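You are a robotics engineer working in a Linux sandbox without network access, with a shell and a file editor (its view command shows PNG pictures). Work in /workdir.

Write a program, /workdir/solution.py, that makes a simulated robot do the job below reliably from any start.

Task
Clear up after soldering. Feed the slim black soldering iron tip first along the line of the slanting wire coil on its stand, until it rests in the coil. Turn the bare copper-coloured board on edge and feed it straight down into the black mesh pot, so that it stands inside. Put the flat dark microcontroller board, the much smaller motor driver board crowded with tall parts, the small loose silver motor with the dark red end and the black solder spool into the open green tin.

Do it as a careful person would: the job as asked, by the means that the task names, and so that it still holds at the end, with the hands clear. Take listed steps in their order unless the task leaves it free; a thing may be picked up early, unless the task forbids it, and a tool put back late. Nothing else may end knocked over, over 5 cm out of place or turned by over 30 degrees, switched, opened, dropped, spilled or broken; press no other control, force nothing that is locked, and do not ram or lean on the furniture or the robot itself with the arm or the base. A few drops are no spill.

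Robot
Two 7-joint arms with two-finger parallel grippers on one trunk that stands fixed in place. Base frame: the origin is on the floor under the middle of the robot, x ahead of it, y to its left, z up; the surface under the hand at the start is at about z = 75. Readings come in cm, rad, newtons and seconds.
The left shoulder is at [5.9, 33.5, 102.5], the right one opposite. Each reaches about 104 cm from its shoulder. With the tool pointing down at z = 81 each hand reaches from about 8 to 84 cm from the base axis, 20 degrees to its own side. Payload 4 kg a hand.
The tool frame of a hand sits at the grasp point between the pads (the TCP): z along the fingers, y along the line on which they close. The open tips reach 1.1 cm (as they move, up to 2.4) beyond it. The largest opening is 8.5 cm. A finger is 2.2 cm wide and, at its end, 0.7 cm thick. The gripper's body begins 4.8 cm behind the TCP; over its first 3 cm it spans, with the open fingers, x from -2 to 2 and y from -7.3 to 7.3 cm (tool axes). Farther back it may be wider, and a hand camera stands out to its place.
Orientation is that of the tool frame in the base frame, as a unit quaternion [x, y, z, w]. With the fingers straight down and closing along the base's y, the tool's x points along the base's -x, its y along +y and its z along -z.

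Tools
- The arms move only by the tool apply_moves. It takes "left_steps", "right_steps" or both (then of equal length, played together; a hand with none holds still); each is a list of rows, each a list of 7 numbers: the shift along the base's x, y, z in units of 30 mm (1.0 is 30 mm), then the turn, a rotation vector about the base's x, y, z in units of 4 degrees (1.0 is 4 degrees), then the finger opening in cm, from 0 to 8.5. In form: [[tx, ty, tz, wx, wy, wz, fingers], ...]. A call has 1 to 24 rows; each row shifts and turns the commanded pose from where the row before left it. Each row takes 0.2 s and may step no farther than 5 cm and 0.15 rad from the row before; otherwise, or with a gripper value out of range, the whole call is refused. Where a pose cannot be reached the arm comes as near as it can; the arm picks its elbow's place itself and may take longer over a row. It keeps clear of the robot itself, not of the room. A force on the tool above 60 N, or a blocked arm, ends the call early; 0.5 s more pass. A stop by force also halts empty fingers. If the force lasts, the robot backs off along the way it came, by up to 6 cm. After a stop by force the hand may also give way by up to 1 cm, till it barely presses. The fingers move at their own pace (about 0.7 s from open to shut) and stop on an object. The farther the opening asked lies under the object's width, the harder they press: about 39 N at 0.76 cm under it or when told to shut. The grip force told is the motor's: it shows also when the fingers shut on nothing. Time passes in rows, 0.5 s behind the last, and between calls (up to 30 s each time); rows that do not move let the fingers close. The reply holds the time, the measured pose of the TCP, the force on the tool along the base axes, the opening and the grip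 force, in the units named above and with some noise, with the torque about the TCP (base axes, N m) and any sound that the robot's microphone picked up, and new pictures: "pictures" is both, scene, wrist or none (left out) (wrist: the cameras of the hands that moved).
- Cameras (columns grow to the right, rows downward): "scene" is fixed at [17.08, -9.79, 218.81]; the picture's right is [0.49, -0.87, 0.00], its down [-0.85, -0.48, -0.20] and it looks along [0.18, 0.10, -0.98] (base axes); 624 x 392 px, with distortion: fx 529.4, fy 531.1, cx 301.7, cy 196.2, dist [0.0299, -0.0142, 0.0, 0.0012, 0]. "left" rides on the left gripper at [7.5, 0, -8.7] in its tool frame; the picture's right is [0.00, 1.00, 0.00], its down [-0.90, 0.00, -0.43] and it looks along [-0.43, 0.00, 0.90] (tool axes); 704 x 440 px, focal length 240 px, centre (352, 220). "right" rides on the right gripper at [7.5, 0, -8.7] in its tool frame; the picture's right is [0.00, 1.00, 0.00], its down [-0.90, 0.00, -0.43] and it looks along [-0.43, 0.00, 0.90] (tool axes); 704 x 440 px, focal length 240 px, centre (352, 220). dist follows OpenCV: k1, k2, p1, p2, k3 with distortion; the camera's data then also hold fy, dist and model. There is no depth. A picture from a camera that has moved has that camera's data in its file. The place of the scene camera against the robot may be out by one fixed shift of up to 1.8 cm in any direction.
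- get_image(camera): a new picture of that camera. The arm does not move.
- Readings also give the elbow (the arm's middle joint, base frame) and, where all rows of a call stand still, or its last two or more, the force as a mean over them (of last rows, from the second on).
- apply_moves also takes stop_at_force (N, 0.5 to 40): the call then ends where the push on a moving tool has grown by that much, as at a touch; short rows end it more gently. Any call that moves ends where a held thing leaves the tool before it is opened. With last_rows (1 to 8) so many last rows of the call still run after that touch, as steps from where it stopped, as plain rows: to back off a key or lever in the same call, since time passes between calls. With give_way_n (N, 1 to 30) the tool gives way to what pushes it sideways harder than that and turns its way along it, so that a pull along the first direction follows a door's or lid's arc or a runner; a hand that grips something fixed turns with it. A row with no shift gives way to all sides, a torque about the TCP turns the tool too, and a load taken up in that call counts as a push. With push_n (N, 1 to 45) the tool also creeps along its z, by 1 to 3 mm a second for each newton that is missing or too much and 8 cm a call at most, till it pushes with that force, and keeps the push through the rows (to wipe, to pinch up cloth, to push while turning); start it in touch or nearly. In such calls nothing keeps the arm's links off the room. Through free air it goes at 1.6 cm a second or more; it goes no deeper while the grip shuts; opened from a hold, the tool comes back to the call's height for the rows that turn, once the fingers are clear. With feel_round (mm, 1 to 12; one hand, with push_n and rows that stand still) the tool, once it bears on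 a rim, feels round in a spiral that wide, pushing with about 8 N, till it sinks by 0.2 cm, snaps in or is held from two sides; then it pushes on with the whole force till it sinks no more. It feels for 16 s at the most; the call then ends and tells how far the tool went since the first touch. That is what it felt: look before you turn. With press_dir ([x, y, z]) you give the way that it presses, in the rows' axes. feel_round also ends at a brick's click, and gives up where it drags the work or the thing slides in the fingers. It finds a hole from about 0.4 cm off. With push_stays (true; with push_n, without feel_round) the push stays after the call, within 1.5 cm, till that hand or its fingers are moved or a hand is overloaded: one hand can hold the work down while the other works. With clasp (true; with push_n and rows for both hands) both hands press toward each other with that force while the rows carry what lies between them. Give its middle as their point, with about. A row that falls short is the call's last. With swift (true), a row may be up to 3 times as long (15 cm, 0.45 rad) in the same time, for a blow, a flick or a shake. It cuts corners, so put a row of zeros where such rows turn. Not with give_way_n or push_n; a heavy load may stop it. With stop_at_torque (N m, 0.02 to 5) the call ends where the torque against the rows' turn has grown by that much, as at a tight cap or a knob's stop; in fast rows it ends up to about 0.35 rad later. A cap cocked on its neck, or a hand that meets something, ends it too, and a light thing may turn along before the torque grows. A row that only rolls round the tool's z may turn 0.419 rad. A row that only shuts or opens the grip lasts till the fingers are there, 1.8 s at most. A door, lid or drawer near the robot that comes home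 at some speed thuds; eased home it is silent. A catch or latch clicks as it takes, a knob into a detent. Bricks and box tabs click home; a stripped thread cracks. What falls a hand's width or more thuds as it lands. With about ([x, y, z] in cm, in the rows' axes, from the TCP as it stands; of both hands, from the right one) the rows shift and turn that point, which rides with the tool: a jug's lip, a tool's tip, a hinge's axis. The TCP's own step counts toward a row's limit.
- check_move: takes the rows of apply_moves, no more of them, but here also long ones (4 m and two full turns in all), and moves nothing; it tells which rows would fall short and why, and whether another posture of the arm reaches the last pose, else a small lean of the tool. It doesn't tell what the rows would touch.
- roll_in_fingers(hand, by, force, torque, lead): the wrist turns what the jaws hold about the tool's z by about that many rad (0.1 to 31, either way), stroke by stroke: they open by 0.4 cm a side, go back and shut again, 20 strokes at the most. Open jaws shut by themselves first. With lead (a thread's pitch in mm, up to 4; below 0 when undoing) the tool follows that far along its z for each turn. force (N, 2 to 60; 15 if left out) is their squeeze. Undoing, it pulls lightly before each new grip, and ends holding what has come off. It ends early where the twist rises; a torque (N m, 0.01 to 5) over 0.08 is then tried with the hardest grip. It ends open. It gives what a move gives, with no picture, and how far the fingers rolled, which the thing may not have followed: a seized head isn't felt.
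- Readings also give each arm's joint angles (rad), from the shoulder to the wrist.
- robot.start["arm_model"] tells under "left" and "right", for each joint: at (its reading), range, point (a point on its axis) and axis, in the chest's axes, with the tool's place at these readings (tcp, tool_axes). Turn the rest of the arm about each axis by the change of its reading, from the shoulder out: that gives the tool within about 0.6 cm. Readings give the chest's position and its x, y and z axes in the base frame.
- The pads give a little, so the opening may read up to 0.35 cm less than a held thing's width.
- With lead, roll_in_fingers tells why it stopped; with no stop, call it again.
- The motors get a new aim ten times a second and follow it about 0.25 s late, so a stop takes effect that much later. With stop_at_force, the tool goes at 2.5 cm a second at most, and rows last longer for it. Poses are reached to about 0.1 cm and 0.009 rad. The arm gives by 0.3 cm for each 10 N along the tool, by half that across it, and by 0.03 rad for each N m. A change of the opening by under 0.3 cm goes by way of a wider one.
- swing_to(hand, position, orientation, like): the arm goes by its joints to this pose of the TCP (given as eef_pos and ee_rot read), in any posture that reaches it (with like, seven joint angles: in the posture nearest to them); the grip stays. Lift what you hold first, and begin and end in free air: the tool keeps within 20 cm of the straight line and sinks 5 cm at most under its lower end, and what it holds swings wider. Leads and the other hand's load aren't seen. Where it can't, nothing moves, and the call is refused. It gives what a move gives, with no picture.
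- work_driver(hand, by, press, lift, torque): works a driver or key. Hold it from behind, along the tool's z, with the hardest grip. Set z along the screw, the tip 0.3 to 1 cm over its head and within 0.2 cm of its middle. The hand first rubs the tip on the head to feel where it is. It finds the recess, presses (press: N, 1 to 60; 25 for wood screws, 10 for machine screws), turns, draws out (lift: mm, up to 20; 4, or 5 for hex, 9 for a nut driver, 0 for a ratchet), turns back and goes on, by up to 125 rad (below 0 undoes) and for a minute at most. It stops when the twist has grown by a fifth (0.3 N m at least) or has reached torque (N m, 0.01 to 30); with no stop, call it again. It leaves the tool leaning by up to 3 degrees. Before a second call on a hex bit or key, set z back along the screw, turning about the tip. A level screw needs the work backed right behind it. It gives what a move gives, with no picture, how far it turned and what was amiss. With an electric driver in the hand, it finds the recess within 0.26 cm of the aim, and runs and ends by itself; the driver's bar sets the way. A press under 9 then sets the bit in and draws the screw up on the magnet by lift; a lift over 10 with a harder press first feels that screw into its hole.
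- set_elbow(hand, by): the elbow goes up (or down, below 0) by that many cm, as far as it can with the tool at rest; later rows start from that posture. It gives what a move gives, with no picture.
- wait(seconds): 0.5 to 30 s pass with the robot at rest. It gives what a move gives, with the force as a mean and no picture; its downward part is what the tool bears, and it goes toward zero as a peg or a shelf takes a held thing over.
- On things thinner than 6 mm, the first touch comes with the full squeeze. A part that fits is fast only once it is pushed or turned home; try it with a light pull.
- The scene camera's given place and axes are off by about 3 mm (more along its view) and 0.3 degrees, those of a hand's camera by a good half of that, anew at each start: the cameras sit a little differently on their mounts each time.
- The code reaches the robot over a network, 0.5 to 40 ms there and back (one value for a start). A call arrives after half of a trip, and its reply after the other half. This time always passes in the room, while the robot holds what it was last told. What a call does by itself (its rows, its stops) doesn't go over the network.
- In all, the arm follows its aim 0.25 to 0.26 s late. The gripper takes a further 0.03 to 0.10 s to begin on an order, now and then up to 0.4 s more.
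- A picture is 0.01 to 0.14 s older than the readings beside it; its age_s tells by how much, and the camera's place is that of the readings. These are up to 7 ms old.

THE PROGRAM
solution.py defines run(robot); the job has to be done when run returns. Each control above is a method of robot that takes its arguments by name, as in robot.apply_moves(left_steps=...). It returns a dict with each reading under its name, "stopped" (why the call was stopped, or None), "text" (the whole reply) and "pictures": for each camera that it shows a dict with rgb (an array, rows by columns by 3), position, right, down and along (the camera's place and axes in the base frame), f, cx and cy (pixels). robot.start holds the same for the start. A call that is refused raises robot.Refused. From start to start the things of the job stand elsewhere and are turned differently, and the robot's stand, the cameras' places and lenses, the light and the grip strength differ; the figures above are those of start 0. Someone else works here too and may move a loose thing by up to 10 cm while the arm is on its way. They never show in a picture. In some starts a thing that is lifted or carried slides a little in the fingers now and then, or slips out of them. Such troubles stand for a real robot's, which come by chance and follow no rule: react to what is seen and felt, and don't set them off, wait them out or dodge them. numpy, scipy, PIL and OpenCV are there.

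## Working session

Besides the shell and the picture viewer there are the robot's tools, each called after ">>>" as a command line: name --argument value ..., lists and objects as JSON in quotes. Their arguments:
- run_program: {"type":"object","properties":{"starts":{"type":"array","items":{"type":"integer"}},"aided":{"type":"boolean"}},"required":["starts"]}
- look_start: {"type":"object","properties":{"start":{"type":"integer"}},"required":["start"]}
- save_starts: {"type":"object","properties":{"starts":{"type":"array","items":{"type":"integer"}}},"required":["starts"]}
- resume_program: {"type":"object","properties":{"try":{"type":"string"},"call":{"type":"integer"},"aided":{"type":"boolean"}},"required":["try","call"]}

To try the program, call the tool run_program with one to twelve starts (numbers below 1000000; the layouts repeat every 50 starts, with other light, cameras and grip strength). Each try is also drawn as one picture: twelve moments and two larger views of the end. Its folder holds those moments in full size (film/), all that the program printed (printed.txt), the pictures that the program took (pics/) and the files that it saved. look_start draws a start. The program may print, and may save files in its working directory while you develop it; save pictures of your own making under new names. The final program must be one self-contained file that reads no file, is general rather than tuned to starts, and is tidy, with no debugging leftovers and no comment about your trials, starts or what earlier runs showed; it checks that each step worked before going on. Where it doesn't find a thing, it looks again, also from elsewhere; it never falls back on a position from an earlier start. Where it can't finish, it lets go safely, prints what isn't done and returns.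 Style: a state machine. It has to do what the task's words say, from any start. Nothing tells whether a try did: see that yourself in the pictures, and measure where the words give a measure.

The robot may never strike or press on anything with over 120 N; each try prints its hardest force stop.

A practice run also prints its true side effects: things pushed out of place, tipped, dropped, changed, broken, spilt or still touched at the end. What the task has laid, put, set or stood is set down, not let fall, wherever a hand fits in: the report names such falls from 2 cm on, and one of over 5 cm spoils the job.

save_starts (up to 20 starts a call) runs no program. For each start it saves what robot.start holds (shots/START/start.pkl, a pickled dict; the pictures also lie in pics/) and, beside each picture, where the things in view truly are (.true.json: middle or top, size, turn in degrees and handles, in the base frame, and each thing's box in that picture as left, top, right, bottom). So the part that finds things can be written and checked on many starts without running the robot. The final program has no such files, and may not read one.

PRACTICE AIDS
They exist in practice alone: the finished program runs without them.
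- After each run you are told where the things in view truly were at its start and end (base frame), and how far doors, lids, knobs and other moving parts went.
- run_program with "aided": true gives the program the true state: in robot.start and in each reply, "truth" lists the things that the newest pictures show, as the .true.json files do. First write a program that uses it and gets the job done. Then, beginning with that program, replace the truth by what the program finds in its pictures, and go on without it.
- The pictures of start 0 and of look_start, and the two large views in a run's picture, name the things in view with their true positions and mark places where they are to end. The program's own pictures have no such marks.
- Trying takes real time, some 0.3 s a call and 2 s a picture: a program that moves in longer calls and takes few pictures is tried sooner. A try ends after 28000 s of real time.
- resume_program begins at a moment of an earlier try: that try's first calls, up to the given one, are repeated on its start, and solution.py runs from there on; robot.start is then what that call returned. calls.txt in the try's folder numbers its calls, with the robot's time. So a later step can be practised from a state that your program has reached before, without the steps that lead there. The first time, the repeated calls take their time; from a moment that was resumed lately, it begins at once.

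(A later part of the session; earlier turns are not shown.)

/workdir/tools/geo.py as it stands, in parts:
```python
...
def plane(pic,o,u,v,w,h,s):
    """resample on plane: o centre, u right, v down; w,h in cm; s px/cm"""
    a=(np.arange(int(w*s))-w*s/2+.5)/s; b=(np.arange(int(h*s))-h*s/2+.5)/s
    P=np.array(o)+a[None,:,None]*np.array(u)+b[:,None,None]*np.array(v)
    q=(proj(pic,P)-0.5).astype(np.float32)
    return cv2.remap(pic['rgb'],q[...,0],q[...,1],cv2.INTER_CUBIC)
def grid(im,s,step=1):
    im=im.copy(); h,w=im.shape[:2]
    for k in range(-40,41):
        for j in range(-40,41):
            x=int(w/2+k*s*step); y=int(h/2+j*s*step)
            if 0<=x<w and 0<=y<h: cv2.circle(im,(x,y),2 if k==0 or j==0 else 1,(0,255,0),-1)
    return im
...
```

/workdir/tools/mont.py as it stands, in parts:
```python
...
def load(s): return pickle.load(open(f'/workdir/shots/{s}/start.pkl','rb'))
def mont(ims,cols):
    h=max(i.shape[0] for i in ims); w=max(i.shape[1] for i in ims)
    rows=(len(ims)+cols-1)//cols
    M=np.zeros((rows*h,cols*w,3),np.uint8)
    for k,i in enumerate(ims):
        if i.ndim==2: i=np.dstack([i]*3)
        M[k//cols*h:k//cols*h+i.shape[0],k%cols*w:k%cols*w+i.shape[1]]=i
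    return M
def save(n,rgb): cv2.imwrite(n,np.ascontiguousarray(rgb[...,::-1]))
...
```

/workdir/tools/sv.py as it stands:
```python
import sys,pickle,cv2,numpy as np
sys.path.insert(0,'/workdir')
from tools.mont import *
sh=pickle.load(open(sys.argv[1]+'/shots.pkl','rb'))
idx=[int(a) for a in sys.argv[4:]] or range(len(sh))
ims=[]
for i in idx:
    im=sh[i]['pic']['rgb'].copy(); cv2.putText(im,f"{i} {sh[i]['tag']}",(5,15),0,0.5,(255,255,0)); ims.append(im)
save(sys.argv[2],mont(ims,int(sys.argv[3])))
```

View /workdir/v/a.png

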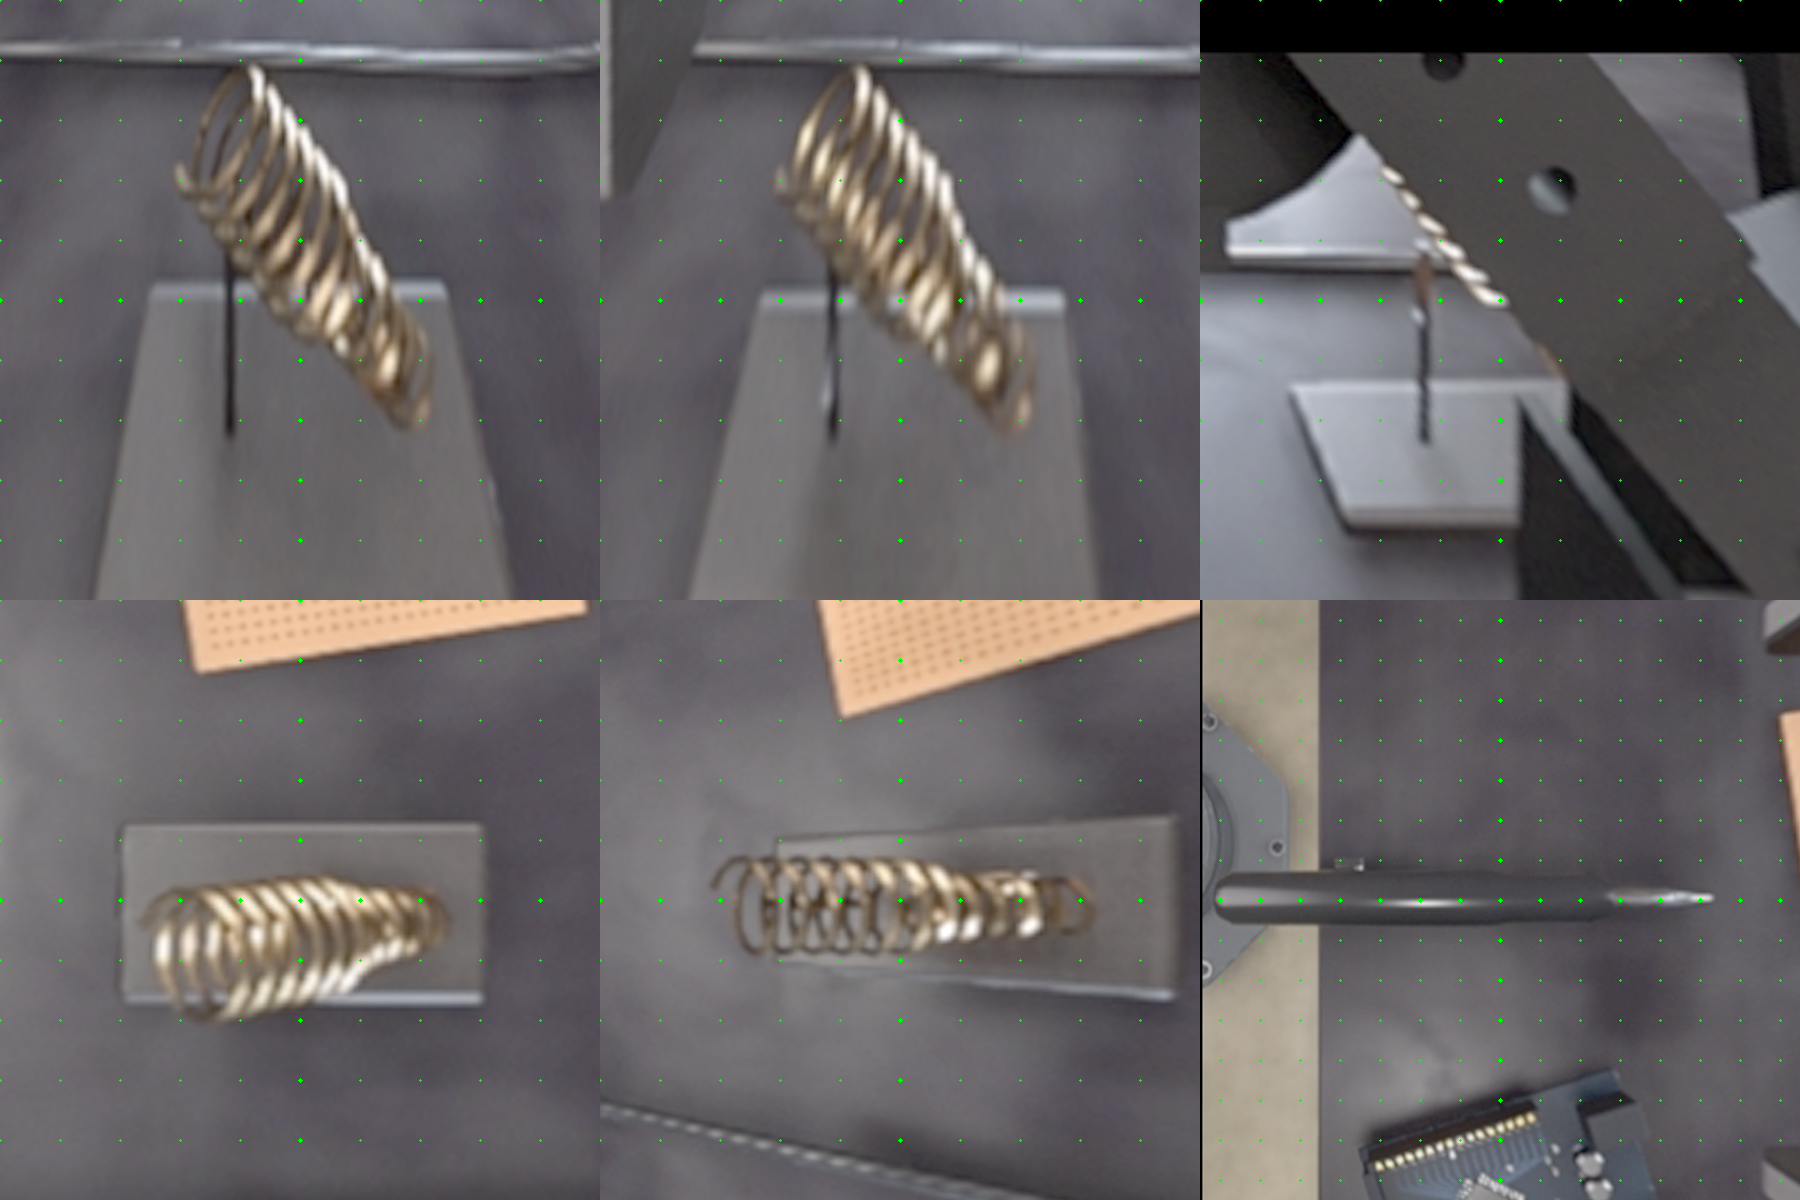

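```bash
cd /workdir; cat > dev/base.py <<'E'
import numpy as np, pickle
from scipy.spatial.transform import Rotation as Rot
CAM=np.array([7.5,0,-8.7])
def unit(v): v=np.array(v,float); return v/np.linalg.norm(v)
def down(yaw,pitch=0.0,roll=0.0):
    a=np.radians(yaw); x=np.array([np.cos(a),np.sin(a),0]); z=np.array([0,0,-1.]); y=np.cross(z,x)
    return np.column_stack([x,y,z])@Rot.from_rotvec([0,np.radians(pitch),0]).as_matrix()@Rot.from_rotvec([np.radians(roll),0,0]).as_matrix()
def frame(x,z):
    z=unit(z); x=unit(np.array(x)-z*np.dot(x,z)); return np.column_stack([x,np.cross(z,x),z])
def split(R):
    ax=np.cross([0,0,-1.],R[:,2]); n=np.linalg.norm(ax)
    sw=ax/n*np.arctan2(n,-R[2,2]) if n>1e-9 else np.zeros(3)
    x=Rot.from_rotvec(-sw).apply(R[:,0]); az=np.degrees(np.arctan2(x[1],x[0]))
    return sw,(az+140)%360-140
def join(sw,az): return Rot.from_rotvec(sw).as_matrix()@down(az)
def ext(w): return np.sqrt(5.75**2-(w/2-0.55)**2)-3.3
class Rig:
    def __init__(s,robot):
        s.r=robot; s.last=robot.start; s.grip={h:(8.5 if robot.start[h+'_grip_force']<1 else 0) for h in('left','right')}; s.truth={}; s.note(robot.start); s.shots=[]
    def note(s,rep):
        s.last=rep
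        for x in rep.get('truth') or []: s.truth[x['name']+('_top' if 'top' in x else '')]=x
        return rep
    def pose(s,h): return np.array(s.last[h+'_eef_pos']),Rot.from_quat(s.last[h+'_ee_rot']).as_matrix()
    def rows(s,h,p,R,step,turn):
        p0,R0=s.pose(h); p=p0 if p is None else np.array(p,float); R=R0 if R is None else R
        s0,a0=split(R0); s1,a1=split(R)
        ang=np.linalg.norm(s1-s0)+abs(np.radians(a1-a0))
        n=int(max(1,np.ceil(np.linalg.norm(p-p0)/step),np.ceil(ang/turn)))
        out=[];Rp=R0
        for k in range(1,n+1):
            Rk=join(s0+(s1-s0)*k/n,a0+(a1-a0)*k/n)
            out.append([*((p-p0)/n/3),*(np.degrees(Rot.from_matrix(Rk@Rp.T).as_rotvec())/4),s.grip[h]]); Rp=Rk
        return out
    def go(s,h,p=None,R=None,g=None,step=4.0,turn=0.13,hold=0,**kw):
        if g is not None: s.grip[h]=g
        rows=s.rows(h,p,R,step,turn)+[[0,0,0,0,0,0,s.grip[h]]]*hold
        rows=[[float(v) for v in r] for r in rows]
        while rows:
            rep=s.note(s.r.apply_moves(**{h+'_steps':rows[:24]},**kw)); rows=rows[24:]
            if rep['stopped']: print('stopped',rep['stopped']); break
        return rep
    def fine(s,h,p,R,**kw):
        s.go(h,p,R,**kw)
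        return s.go(h,p,R,hold=1)
    def fingers(s,h,g):
        s.grip[h]=g
        return s.note(s.r.apply_moves(**{h+'_steps':[[0,0,0,0,0,0,float(g)]]*3}))
    def say(s,h,tag=''):
        L=s.last; print(tag,L['clock'],L[h+'_eef_pos'],'F',L[h+'_contact_force'],'M',L[h+'_moment'],'w',L[h+'_grip_width'],L[h+'_grip_force'],'q',L[h+'_joint angles'])
    def shot(s,cam,tag):
        rep=s.r.get_image(camera=cam)
        pic=rep['pictures'][cam]
        if 'left_eef_pos' in rep: s.note(rep)
        else:
            for x in rep.get('truth') or []: s.truth[x['name']+('_top' if 'top' in x else '')]=x
        s.shots.append(dict(tag=tag,cam=cam,pic=pic,truth=dict(s.truth),rd={k:v for k,v in s.last.items() if k not in('pictures','truth')}))
        return pic
    def dump(s): pickle.dump(s.shots,open('shots.pkl','wb'))
E
cat > dev/ex2.py <<'E'
def run(robot):
    g=Rig(robot); T=g.truth
    rep=robot.get_image(camera='left'); print(list(rep.keys()))
    r=robot.check_move(left_steps=[[0,-10,0,0,0,0,8.5],[5,-15,-5,0,0,0,8.5]]); print({k:v for k,v in r.items() if k!='pictures'})
    r=robot.check_move(left_steps=[[0,2,0,0,0,0,8.5]]); print(r['text'])
    # surroundings
    g.go('left',[48,40,118],down(180)); g.shot('left','over'); g.say('left')
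    g.go('left',[48,25,118],down(215)); g.shot('left','over2'); g.say('left')
    # gripper from the other hand
    g.go('left',[50,14,100],down(180),hold=1)
    R=frame([0,0,1],[0,1,-0.1]); g.go('right',[45,-20,105],down(90)); g.go('right',[48,-8,103],R,hold=1); g.say('right'); g.shot('right','grip side')
    g.go('left',[50,14,100],down(90),hold=1); g.shot('right','grip front open')
    g.fingers('left',5); g.shot('right','grip front 5')
    g.fingers('left',1); g.shot('right','grip front 1')
    g.go('right',[45,-35,105],down(90))
    # coil
    c=np.array([57,-8,78.4])
    g.fingers('left',8.5)
    for R,ray,d in [(down(180,-40),[-0.1,0,1],9),(down(90,-45),[-0.1,0,1],8.5)]:
        p=c-R@unit(ray)*d-R@CAM
        print(p)
    R=down(90,50); p=c-R@unit([0,0,1])*12-R@CAM; print(p,R)
    g.go('left',[p[0],p[1],95],R); g.fine('left',p,R); g.say('left'); g.shot('left','coil perp')
    g.go('left',[p[0],p[1],95],R)
    for az in (0,180):
        R=down(az,25); p=c-R@unit([0.1,0,1])*13-R@CAM; print(p)
        g.go('left',[p[0],p[1],95],R); g.fine('left',p,R); g.say('left'); g.shot('left','coil side'); g.go('left',[p[0],p[1],95],R)
    # touch heights
    for w in (8.5,6,5,3,1.2):
        g.go('left',[48,5,82] if w==8.5 else [48,5,78.6],down(90),g=w,hold=3) if w<8 else (g.go('left',[48,5,95],down(90)),g.go('left',[48,5,77.5],down(90),hold=2))
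        g.say('left','pre')
        g.go('left',[48,5,75],down(90),step=0.15,stop_at_force=3); g.say('left',f'touch {w} ext {ext(w):.2f}')
        g.go('left',[48,5,78.6],down(90))
    print(g.last['text'])
    g.dump()
E
cat dev/base.py dev/ex2.py > solution.py
```

```text
(no output)
```

>>> run_program --starts '[0]' --aided true

```text
start 0: the program ran to its end; ended at 69 s after 53 calls; force stops 0; side effects: none; picture: runs/004_start0/film.png
truly, at the start (base frame, cm): cordless soldering iron middle [38.8, -8.8, 75.6], turned -90.0 degrees; iron stand coil top [57.0, -6.0, 76.2], turned -90.0 degrees; copper perfboard middle [50.0, -6.9, 75.1], turned -171.0 degrees; pen pot top [56.5, -43.3, 75.4], turned 31.0 degrees; microcontroller board middle [40.2, -16.8, 75.7], turned 108.0 degrees; battery tin top [50.0, 22.0, 75.4], turned -90.0 degrees; motor driver board middle [65.6, 15.9, 76.4], turned 176.0 degrees; small brushed motor middle [38.8, 19.0, 76.2], turned 21.0 degrees; solder spool middle [37.3, 36.8, 76.7], turned 97.0 degrees; battery tin middle [50.0, 22.0, 77.5], turned -90.0 degrees; iron stand middle [57.0, -8.0, 78.2], turned -90.0 degrees; clockwise propeller middle [84.1, 33.4, 98.0], turned -90.0 degrees; front right motor middle [84.1, 33.4, 94.8], turned to -0.0 degrees (shut 0.0, open 360.0); round data plug middle [74.2, 8.2, 77.1], turned -14.0 degrees; pitch stick middle [82.8, 12.5, 82.2], turned to 0.0 degrees (shut 0.0, open 24.0); broken propeller middle [76.3, 31.0, 75.3], turned 121.0 degrees
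truly, at the end (base frame, cm): cordless soldering iron middle [38.8, -8.8, 75.6], turned -90.0 degrees; iron stand coil top [57.0, -6.0, 76.2], turned -90.0 degrees; copper perfboard middle [50.0, -6.9, 75.1], turned -171.0 degrees; pen pot top [56.5, -43.3, 75.4], turned 31.0 degrees; microcontroller board middle [40.2, -16.8, 75.7], turned 108.0 degrees; battery tin top [50.0, 22.0, 75.4], turned -90.0 degrees; motor driver board middle [65.6, 15.9, 76.4], turned 176.0 degrees; small brushed motor middle [38.8, 19.0, 76.2], turned 21.0 degrees; solder spool middle [37.3, 36.8, 76.7], turned 97.0 degrees; battery tin middle [50.0, 22.0, 77.5], turned -90.0 degrees; iron stand middle [57.0, -8.0, 78.2], turned -90.0 degrees; round data plug middle [74.2, 8.2, 77.1], turned -14.0 degrees; transmitter power switch middle [74.6, 13.9, 81.0], slid to 0.0 (shut 0.0, open 0.8); pen pot middle [56.5, -43.3, 79.9], turned 31.0 degrees; data cable middle [67.6, -16.2, 75.3]; usb plug middle [72.3, -11.2, 75.4], turned 17.0 degrees
truly, parts that move: front right motor turns from 0 (shut) to 360 (open) degrees: -0 at the start, -0 to -0 on the way, -0 at the end; pitch stick turns from 0 (shut) to 24 (open) degrees: 0 at the start, 0 to 0 on the way, 0 at the end; front left motor turns from 0 (shut) to 360 (open) degrees: 0 at the start, 0 to 0 on the way, 0 at the end; roll gimbal turns from 0 (shut) to 24 (open) degrees: -0 at the start, -0 to -0 on the way, -0 at the end; transmitter power switch slides from 0 (shut) to 8 (open) mm: 0 at the start, 0 to 0 on the way, 0 at the end; roll trim slider slides from -8 (shut) to 8 (open) mm: -0 at the start, -0 to -0 on the way, -0 at the end; bind button slides from 0 (shut) to 2 (open) mm: -0 at the start, -0 to -0 on the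 way, -0 at the end
mmanded pose now lies on the row's line, as far along as the tool got
touch 6 ext 1.90 59.9 [47.61, 5.86, 76.87] F [-0.3, 2.0, 3.0] M [0.01, 0.08, 0.01] w 6.04 1.1 q [-0.056, 1.585, -1.719, 1.639, 1.576, 1.728, 3.06]
pre 61.3 [47.56, 5.82, 77.13] F [-3.1, 0.0, 6.7] M [-0.08, 0.02, 0.03] w 4.82 2.0 q [-0.059, 1.583, -1.724, 1.641, 1.571, 1.726, 3.065]
stopped stopped in row 2 (left hand): the force on the tool changed by as much as was asked; the commanded pose now lies on the row's line, as far along as the tool got
touch 5 ext 2.11 62.3 [47.55, 5.83, 77.14] F [-0.8, -1.1, 1.3] M [0.01, 0.04, 0.01] w 4.8 0.5 q [-0.059, 1.58, -1.721, 1.642, 1.569, 1.721, 3.063]
pre 64.7 [47.61, 5.79, 77.35] F [-0.3, -0.4, 5.3] M [0.01, 0.08, 0.01] w 2.98 0.1 q [-0.059, 1.576, -1.724, 1.641, 1.566, 1.723, 3.065]
stopped stopped in row 3 (left hand): the force on the tool changed by as much as was asked; the commanded pose now lies on the row's line, as far along as the tool got
touch 3 ext 2.37 65.9 [47.59, 5.74, 77.33] F [-0.1, 1.8, 2.3] M [0.02, 0.01, 0.02] w 2.98 0.0 q [-0.054, 1.587, -1.737, 1.637, 1.576, 1.738, 3.063]
pre 67.3 [47.56, 5.64, 77.43] F [-1.7, 0.7, 5.9] M [0.01, 0.1, 0.02] w 1.16 0.2 q [-0.054, 1.585, -1.738, 1.639, 1.574, 1.737, 3.063]
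stopped stopped in row 3 (left hand): the force on the tool changed by as much as was asked; the commanded pose now lies on the row's line, as far along as the tool got
touch 1.2 ext 2.45 68.4 [47.55, 5.66, 77.44] F [-0.9, -0.9, 3.2] M [-0.01, 0.01, 0.01] w 1.16 0.0 q [-0.058, 1.583, -1.735, 1.641, 1.573, 1.731, 3.06]
clock: 69.1
left_eef_pos: [47.52, 5.87, 77.43]
left_ee_rot: [0.682, 0.731, -0.001, -0.003]
left_contact_force: [-0.6, 0.6, 1.1]
left_moment: [-0.04, 0.02, 0.01]
left_grip_width: 1.16
left_grip_force: 0.1
left_joint angles: [-0.047, 1.625, -1.791, 1.637, 1.606, 1.794, 3.063]
left_elbow: [48.02, 36.4, 100.63]
left hand out of reach, approached as far as the arm can: row 1 (row 1: joint 7 at its end (1 is at the shoulder); short by 1.4 cm and 0.07 rad)
right_eef_pos: [45.26, -34.98, 105.06]
right_ee_rot: [0.707, 0.707, 0.004, 0.001]
right_contact_force: [1.2, -1.3, -0.1]
right_moment: [0.0, 0.02, -0.01]
right_grip_width: 8.52
right_grip_force: 0.1
right_joint angles: [-0.298, 0.223, -0.304, 1.602, 0.065, 1.319, 1.557]
right_elbow: [14.82, -35.96, 143.75]
left joints allow a turn about the tool's z of: [0.0, -6.109]
chest position: [-0.0, 0.0, 102.48]
chest axes: [[1.0, 0.0, 0.0], [0.0, 1.0, 0.0], [0.0, 0.0, 1.0]]
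```

```bash
cd /workdir; head -c 4200 runs/004_start0/printed.txt; python3 tools/sv.py runs/004_start0 v/a.png 3
```

```text
['stopped', 'text', 'taken', 'truth', 'pictures']
{'stopped': None, 'text': 'left hand would fall short: row 1, 2 (row 1: the arm would meet the other arm; short by 0.9 cm and 0.0 rad; no clear posture reaches the last pose from here)', 'left hand would fall short': 'row 1, 2 (row 1: the arm would meet the other arm; short by 0.9 cm and 0.0 rad; no clear posture reaches the last pose from here)', 'truth': [{'name': 'cordless soldering iron', 'centre': [38.8, -8.8, 75.6], 'size': [1.2, 1.2, 12.4], 'yaw': -90.0, 'tilt': 90, 'foot_top_z': [74.8, 76.4]}, {'name': 'iron stand coil', 'top': [57.0, -6.0, 76.2], 'size': [1.3, 1.3], 'yaw': -90.0}, {'name': 'copper perfboard', 'centre': [50.0, -6.9, 75.1], 'size': [5.0, 6.6, 0.2], 'yaw': -171.0, 'tilt': 0, 'foot_top_z': [75.0, 75.2]}, {'name': 'pen pot', 'top': [56.5, -43.3, 75.4], 'size': [5.5, 5.5], 'yaw': 31.0}, {'name': 'microcontroller board', 'centre': [40.2, -16.8, 75.7], 'size': [5.6, 6.9, 1.4], 'yaw': 108.0, 'tilt': 0, 'foot_top_z': [75.0, 76.4]}, {'name': 'battery tin', 'top': [50.0, 22.0, 75.4], 'size': [16.4, 12.4], 'yaw': -90.0}, {'name': 'motor driver board', 'centre': [65.6, 15.9, 76.4], 'size': [4.4, 2.4, 2.7], 'yaw': 176.0, 'tilt': 0, 'foot_top_z': [75.0, 77.7]}, {'name': 'small brushed motor', 'centre': [38.8, 19.0, 76.2], 'size': [2.4, 2.7, 2.4], 'yaw': 21.0, 'tilt': 0, 'foot_top_z': [75.0, 77.4]}, {'name': 'solder spool', 'centre': [37.3, 36.8, 76.7], 'size': [4.4, 4.4, 3.4], 'yaw': 97.0, 'tilt': 0, 'foot_top_z': [75.0, 78.4]}, {'name': 'battery tin', 'centre': [50.0, 22.0, 77.5], 'size': [17.0, 13.0, 5.0], 'yaw': -90.0, 'tilt': 0, 'foot_top_z': [75.0, 80.0]}, {'name': 'iron stand', 'centre':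 [57.0, -8.0, 78.2], 'size': [6.2, 3.0, 6.4], 'yaw': -90.0, 'tilt': 0, 'foot_top_z': [75.0, 81.4]}, {'name': 'earphone splitter', 'centre': [66.6, 32.4, 75.3], 'size': [0.7, 0.5, 1.6], 'yaw': 165.0, 'tilt': 88, 'foot_top_z': [75.0, 75.6]}, {'name': 'clockwise propeller', 'centre': [84.1, 33.4, 98.0], 'size': [16.8, 15.7, 2.6], 'yaw': -90.0, 'tilt': 0, 'foot_top_z': [96.6, 99.3]}, {'name': 'front right motor', 'centre': [84.1, 33.4, 94.8], 'moves': 'turns', 'axis': [0.0, 0.0, 1.0], 'pivot': [84.1, 33.4, 94.6], 'now': -0.0, 'shut_open': [0.0, 360.0]}, {'name': 'round data plug', 'centre': [74.2, 8.2, 77.1], 'size': [1.2, 1.2, 3.1], 'yaw': -14.0, 'tilt': 90, 'foot_top_z': [76.5, 77.7]}, {'name': 'pitch stick', 'centre': [82.8, 12.5, 82.2], 'handles': [[82.8, 12.5, 82.5]], 'moves': 'turns', 'axis': [0.24, 0.97, 0.0], 'pivot': [82.8, 12.5, 79.7], 'now': 0.0, 'shut_open': [0.0, 24.0]}]}
every row is in reach
 2.2 [47.99, 39.99, 118.18] F [-0.5, 0.0, 0.7] M [-0.02, 0.02, 0.0] w 8.51 0.1 q [-0.675, 0.389, -0.873, 1.068, 0.302, 1.805, 3.054]
 3.7 [47.95, 24.83, 117.81] F [0.9, -0.2, -0.3] M [-0.01, 0.02, -0.02] w 8.51 0.1 q [-0.257, 0.37, -0.754, 1.072, 0.258, 1.792, 2.122]
 11.9 [47.93, -8.12, 103.01] F [0.4, -0.3, -0.6] M [-0.01, 0.04, 0.03] w 8.52 0.0 q [-0.569, 0.843, -0.648, 1.923, -1.18, 1.129, 2.541]
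[61.8951889  -8.         82.84086699]
[ 57.         -12.87649281  82.93399308]
[ 57.         -15.34885373  74.77586579] [[ 3.93593894e-17  1.00000000e+00  4.69066938e-17]
 [ 6.42787610e-01 -6.12323400e-17  7.66044443e-01]
 [ 7.66044443e-01  0.00000000e+00 -6.42787610e-01]]
 24.8 [50.4, 10.48, 97.61] F [0.2, 0.4, 0.4] M [0.0, -0.01, 0.02] w 8.48 0.1 q [-0.038, 1.257, -1.908, 1.349, 1.347, 2.054, 3.061]
[47.24034599 -8.         78.52233754]
 27.8 [49.9, 9.59, 96.98] F [-0.4, -0.7, -0.4] M [-0.01, 0.0, -0.01] w 8.48 0.0 q [-0.017, 1.269, -1.909, 1.379, 1.367, 2.051, 3.058]
[66.75965401 -8.         78.52233754]
 32.3 [59.55, -0.63, 94.42] F [-0.6, 0.0, -0.6] M [-0.02, 0.01, 0.0] w 8.48 0.1 q [0.483, 1.274, -1.389, 0.108, 1.241, 2.058, 3.063]
pre 36.6 [49.43, 4.1, 87.73] F [-0.1, -0.1, -0.5] M [0.02, 0.04, -0.01] w 8.48 0.1 q [0.066, 1.555, -2.047, 1.436, 1.595, 2.047, 3.058]
stopped stopped in row 11 (left hand): the force on the tool changed by as much as was asked; the commanded pose now lies on the row's line, as far along as the tool got
touch 8.5 ext 1.10 56.8 [47.64, 6.11, 76.14] F [0.1, 0.0, 0.1] M [0.01, -0.01, -0.01] w 8.48 0.0 q [-0.061, 1.587, -1.698, 1.632, 1.569, 1.71, 3.0
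```

View /workdir/v/a.png

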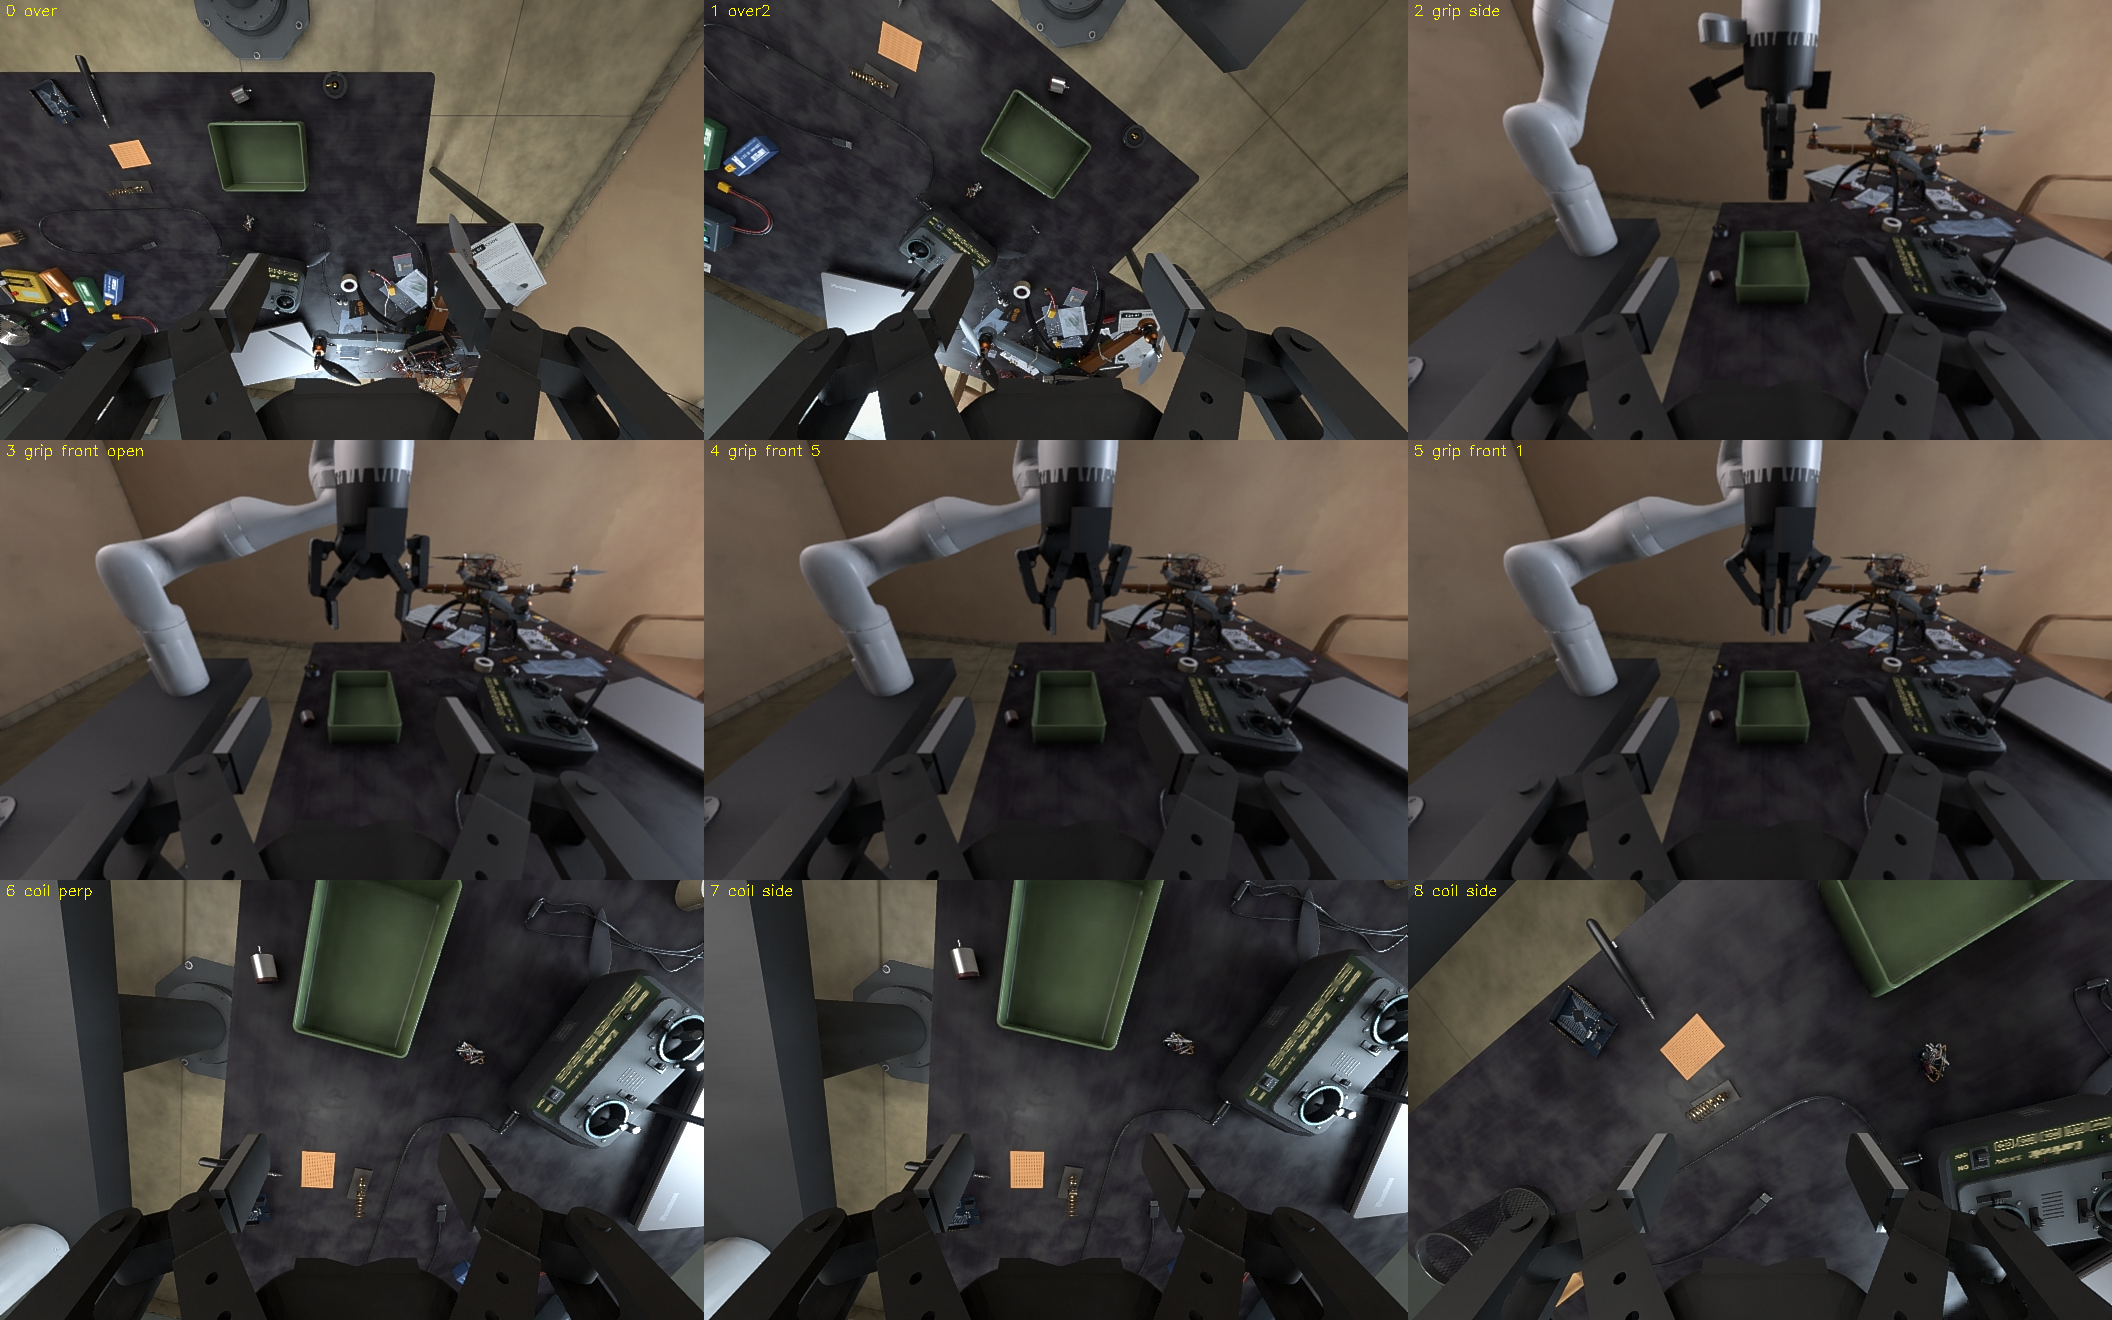

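```bash
cd /workdir; python3 -c "
from tools.geo import *
sh=pickle.load(open('runs/004_start0/shots.pkl','rb'))
ims=[]
for i in (2,3,4,5):
    p=np.array(sh[i]['rd']['left_eef_pos'])
    ims.append(grid(gam(plane(sh[i]['pic'],p+[0,0,8],[1,0,0],[0,0,-1],22,24,22),0.5),22))
save('v/a.png',mont(ims,4))
"
```

```text
(no output)
```

View /workdir/v/a.png

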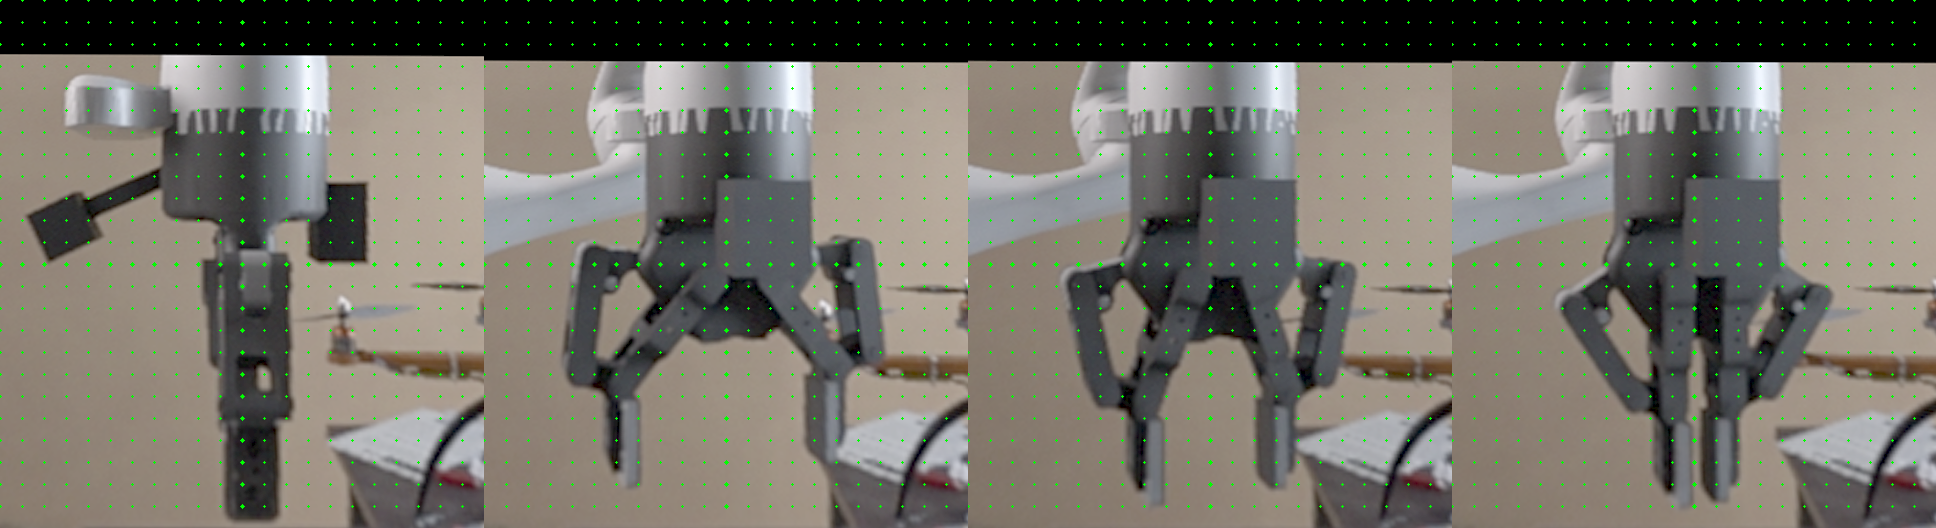

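```bash
cd /workdir; python3 - <<'E'
s=open('dev/base.py').read()
s=s.replace('''        s0,a0=split(R0); s1,a1=split(R)
''','''        s0,a0=split(R0); s1,a1=split(R)
        def unwrap(a,p,R):
            w=p-31*R[:,2]; b=np.degrees(np.arctan2(w[1]-(33.5 if h=='left' else -33.5),w[0]-6)); return b+(a-b+180)%360-180
        a0=unwrap(a0,p0,R0); a1=unwrap(a1,p,R)
''')
open('dev/base.py','w').write(s)
E
cat > dev/ex3.py <<'E'
def run(robot):
    g=Rig(robot); T=g.truth
    g.go('right',[45,-40,105],down(90))
    c=np.array([57,-8,78.4])
    g.go('left',[50,5,100],down(0))
    def view(c,R,ray,d,tag):
        p=c-R@unit(ray)*d-R@CAM; print(tag,p)
        g.go('left',[p[0],p[1],93],R); g.fine('left',p,R); g.say('left'); g.shot('left',tag); g.go('left',[p[0],p[1],93],R)
    view(c,down(90,-37),[0.1,0,1],11,'perp')
    view(c,down(0,-40),[0.15,0,1],9,'side+x')
    view(c,down(0,0),[0,0,1],12,'top')
    view(c,down(-90,-15),[-0.35,0,1],13,'mouth')
    c=np.array([38.8,-8.8,75.6])
    view(c,down(90,-20),[0.1,0,1],11,'iron side')
    view(c,down(90,0),[0.1,0,1],13,'iron top')
    R=down(0); p=c+[-1.0,0,0]; 
    g.go('left',[p[0],p[1],90],R,g=3.0); g.fine('left',[p[0],p[1],79],R); g.shot('left','pre')
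    g.fine('left',[p[0],p[1],77.55],R); g.say('left'); g.fingers('left',0); g.say('left','shut'); g.shot('left','shut')
    g.go('left',[p[0],p[1],86],R,step=2,hold=1); g.say('left','up'); g.shot('left','up')
    print(T['cordless soldering iron'])
    g.dump()
E
cat dev/base.py dev/ex3.py > solution.py
```

```text
(no output)
```

>>> run_program --starts '[0]' --aided true

```text
start 0: the program ran to its end; ended at 60 s after 44 calls; force stops 0; side effects: soldering iron is still touched; picture: runs/005_start0/film.png
truly, at the start (base frame, cm): cordless soldering iron middle [38.8, -8.8, 75.6], turned -90.0 degrees; iron stand coil top [57.0, -6.0, 76.2], turned -90.0 degrees; copper perfboard middle [50.0, -6.9, 75.1], turned -171.0 degrees; pen pot top [56.5, -43.3, 75.4], turned 31.0 degrees; microcontroller board middle [40.2, -16.8, 75.7], turned 108.0 degrees; battery tin top [50.0, 22.0, 75.4], turned -90.0 degrees; motor driver board middle [65.6, 15.9, 76.4], turned 176.0 degrees; small brushed motor middle [38.8, 19.0, 76.2], turned 21.0 degrees; solder spool middle [37.3, 36.8, 76.7], turned 97.0 degrees; battery tin middle [50.0, 22.0, 77.5], turned -90.0 degrees; iron stand middle [57.0, -8.0, 78.2], turned -90.0 degrees; clockwise propeller middle [84.1, 33.4, 98.0], turned -90.0 degrees; front right motor middle [84.1, 33.4, 94.8], turned to -0.0 degrees (shut 0.0, open 360.0); round data plug middle [74.2, 8.2, 77.1], turned -14.0 degrees; pitch stick middle [82.8, 12.5, 82.2], turned to 0.0 degrees (shut 0.0, open 24.0); broken propeller middle [76.3, 31.0, 75.3], turned 121.0 degrees
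truly, at the end (base frame, cm): cordless soldering iron middle [38.7, -8.7, 84.0], turned -90.0 degrees; iron stand coil top [57.0, -6.0, 76.2], turned -90.0 degrees; copper perfboard middle [50.0, -6.9, 75.1], turned -171.0 degrees; microcontroller board middle [40.2, -16.8, 75.7], turned 108.0 degrees; battery tin top [50.0, 22.0, 75.4], turned -90.0 degrees; motor driver board middle [65.6, 15.9, 76.4], turned 176.0 degrees; small brushed motor middle [38.8, 19.0, 76.2], turned 21.0 degrees; solder spool middle [37.3, 36.8, 76.7], turned 97.0 degrees; iron stand middle [57.0, -8.0, 78.2], turned -90.0 degrees; pen pot middle [56.5, -43.3, 79.9], turned 31.0 degrees; data cable middle [67.6, -16.2, 75.3]; battery tin middle [50.0, 22.0, 77.5], turned -90.0 degrees; usb plug middle [72.3, -11.2, 75.4], turned 17.0 degrees; bench brush middle [70.0, -46.0, 76.4], turned -80.0 degrees; round data plug middle [74.2, 8.2, 77.1], turned -14.0 degrees
truly, parts that move: front right motor turns from 0 (shut) to 360 (open) degrees: -0 at the start, -0 to -0 on the way, -0 at the end; pitch stick turns from 0 (shut) to 24 (open) degrees: 0 at the start, 0 to 0 on the way, 0 at the end; roll gimbal turns from 0 (shut) to 24 (open) degrees: -0 at the start, -0 to -0 on the way, -0 at the end; iron power switch slides from 0 (shut) to 6 (open) mm: 0 at the start, 0 to 0 on the way, 0 at the end
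perp [ 57.         -13.51258464  85.36558727]
 15.5 [57.04, -13.54, 85.44] F [0.9, 0.8, -0.2] M [0.0, 0.0, 0.0] w 8.51 0.0 q [0.449, 0.901, -0.096, 1.306, -0.749, 0.754, -1.557]
side+x [50.36078036 -8.         84.23260584]
 21.6 [51.95, -9.53, 92.35] F [0.4, 0.1, -0.2] M [-0.02, 0.0, 0.02] w 8.51 0.0 q [0.536, 1.312, -0.309, 0.093, -0.168, 2.051, -1.136]
top [49.5 -8.  81.7]
 26.6 [49.53, -7.98, 81.78] F [0.3, -0.2, 1.0] M [0.0, 0.01, 0.02] w 8.51 0.1 q [0.66, 0.906, -0.19, 1.21, 0.171, 1.042, -0.867]
mouth [57.         -5.82780344 82.67813851]
 33.5 [56.95, -5.82, 82.61] F [0.3, 0.0, 0.2] M [0.01, 0.0, -0.03] w 8.51 0.0 q [0.646, 1.185, -0.363, 0.621, 0.506, 1.573, 0.698]
iron side [ 38.8        -16.10825153  80.64950047]
 44.0 [38.83, -16.18, 80.61] F [-0.5, 0.4, -0.7] M [-0.01, -0.01, 0.03] w 8.51 0.1 q [0.829, 0.771, -0.059, 1.621, -0.37, 0.511, -2.128]
iron top [ 38.8        -17.59354835  79.83548347]
 48.6 [38.8, -17.53, 79.84] F [0.8, -0.3, -0.5] M [-0.04, 0.0, -0.02] w 8.51 0.2 q [1.059, 0.925, 0.138, 1.22, -0.131, 1.0, -2.48]
 56.8 [37.77, -8.68, 77.55] F [-0.7, -0.7, 0.3] M [-0.04, 0.02, 0.04] w 2.99 0.0 q [0.799, 0.833, -0.194, 1.555, 0.199, 0.773, -1.08]
shut 58.3 [37.77, -8.69, 77.56] F [-0.3, 0.5, 0.7] M [0.02, 0.02, 0.01] w 1.16 38.6 q [0.799, 0.833, -0.194, 1.555, 0.199, 0.773, -1.08]
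up 60.0 [37.65, -8.75, 86.01] F [0.9, 0.5, -0.4] M [-0.03, -0.03, 0.05] w 1.16 38.5 q [0.798, 0.7, -0.211, 1.494, 0.171, 0.963, -1.054]
{'name': 'cordless soldering iron', 'centre': [38.7, -8.7, 84.0], 'size': [1.2, 1.2, 12.4], 'yaw': -90.0, 'tilt': 90, 'foot_top_z': [83.2, 84.9]}
```

```bash
cd /workdir; python3 -c "
from tools.geo import *
sh=pickle.load(open('runs/005_start0/shots.pkl','rb'))
ims=[]
ims.append(grid(gam(plane(sh[0]['pic'],[57,-8,78.7],[0,.6,-.8],[1,0,0],8,8,75)),75))
ims.append(grid(gam(plane(sh[2]['pic'],[57,-8,75.3],[0,1,0],[1,0,0],8,8,75)),75))
ims.append(grid(gam(plane(sh[3]['pic'],[57,-9.4,80.7],[1,0,0],[0,-.8,-.6],4,4,150)),75))
a=grid(gam(plane(sh[5]['pic'],[38.8,-8.8,75.6],[1,0,0],[0,-1,0],14,4,64)),64)
b=grid(gam(plane(sh[4]['pic'],[38.8,-8.8,75.6],[1,0,0],[0,-1,0],14,4,64)),64)
M=np.vstack([mont(ims,3)[:,:1792],np.hstack([a,b]),np.hstack([gam(sh[7]['pic']['rgb']),gam(sh[8]['pic']['rgb']),np.zeros((440,384,3),np.uint8)])])
save('v/a.png',M)
"
```

```text
(no output)
```

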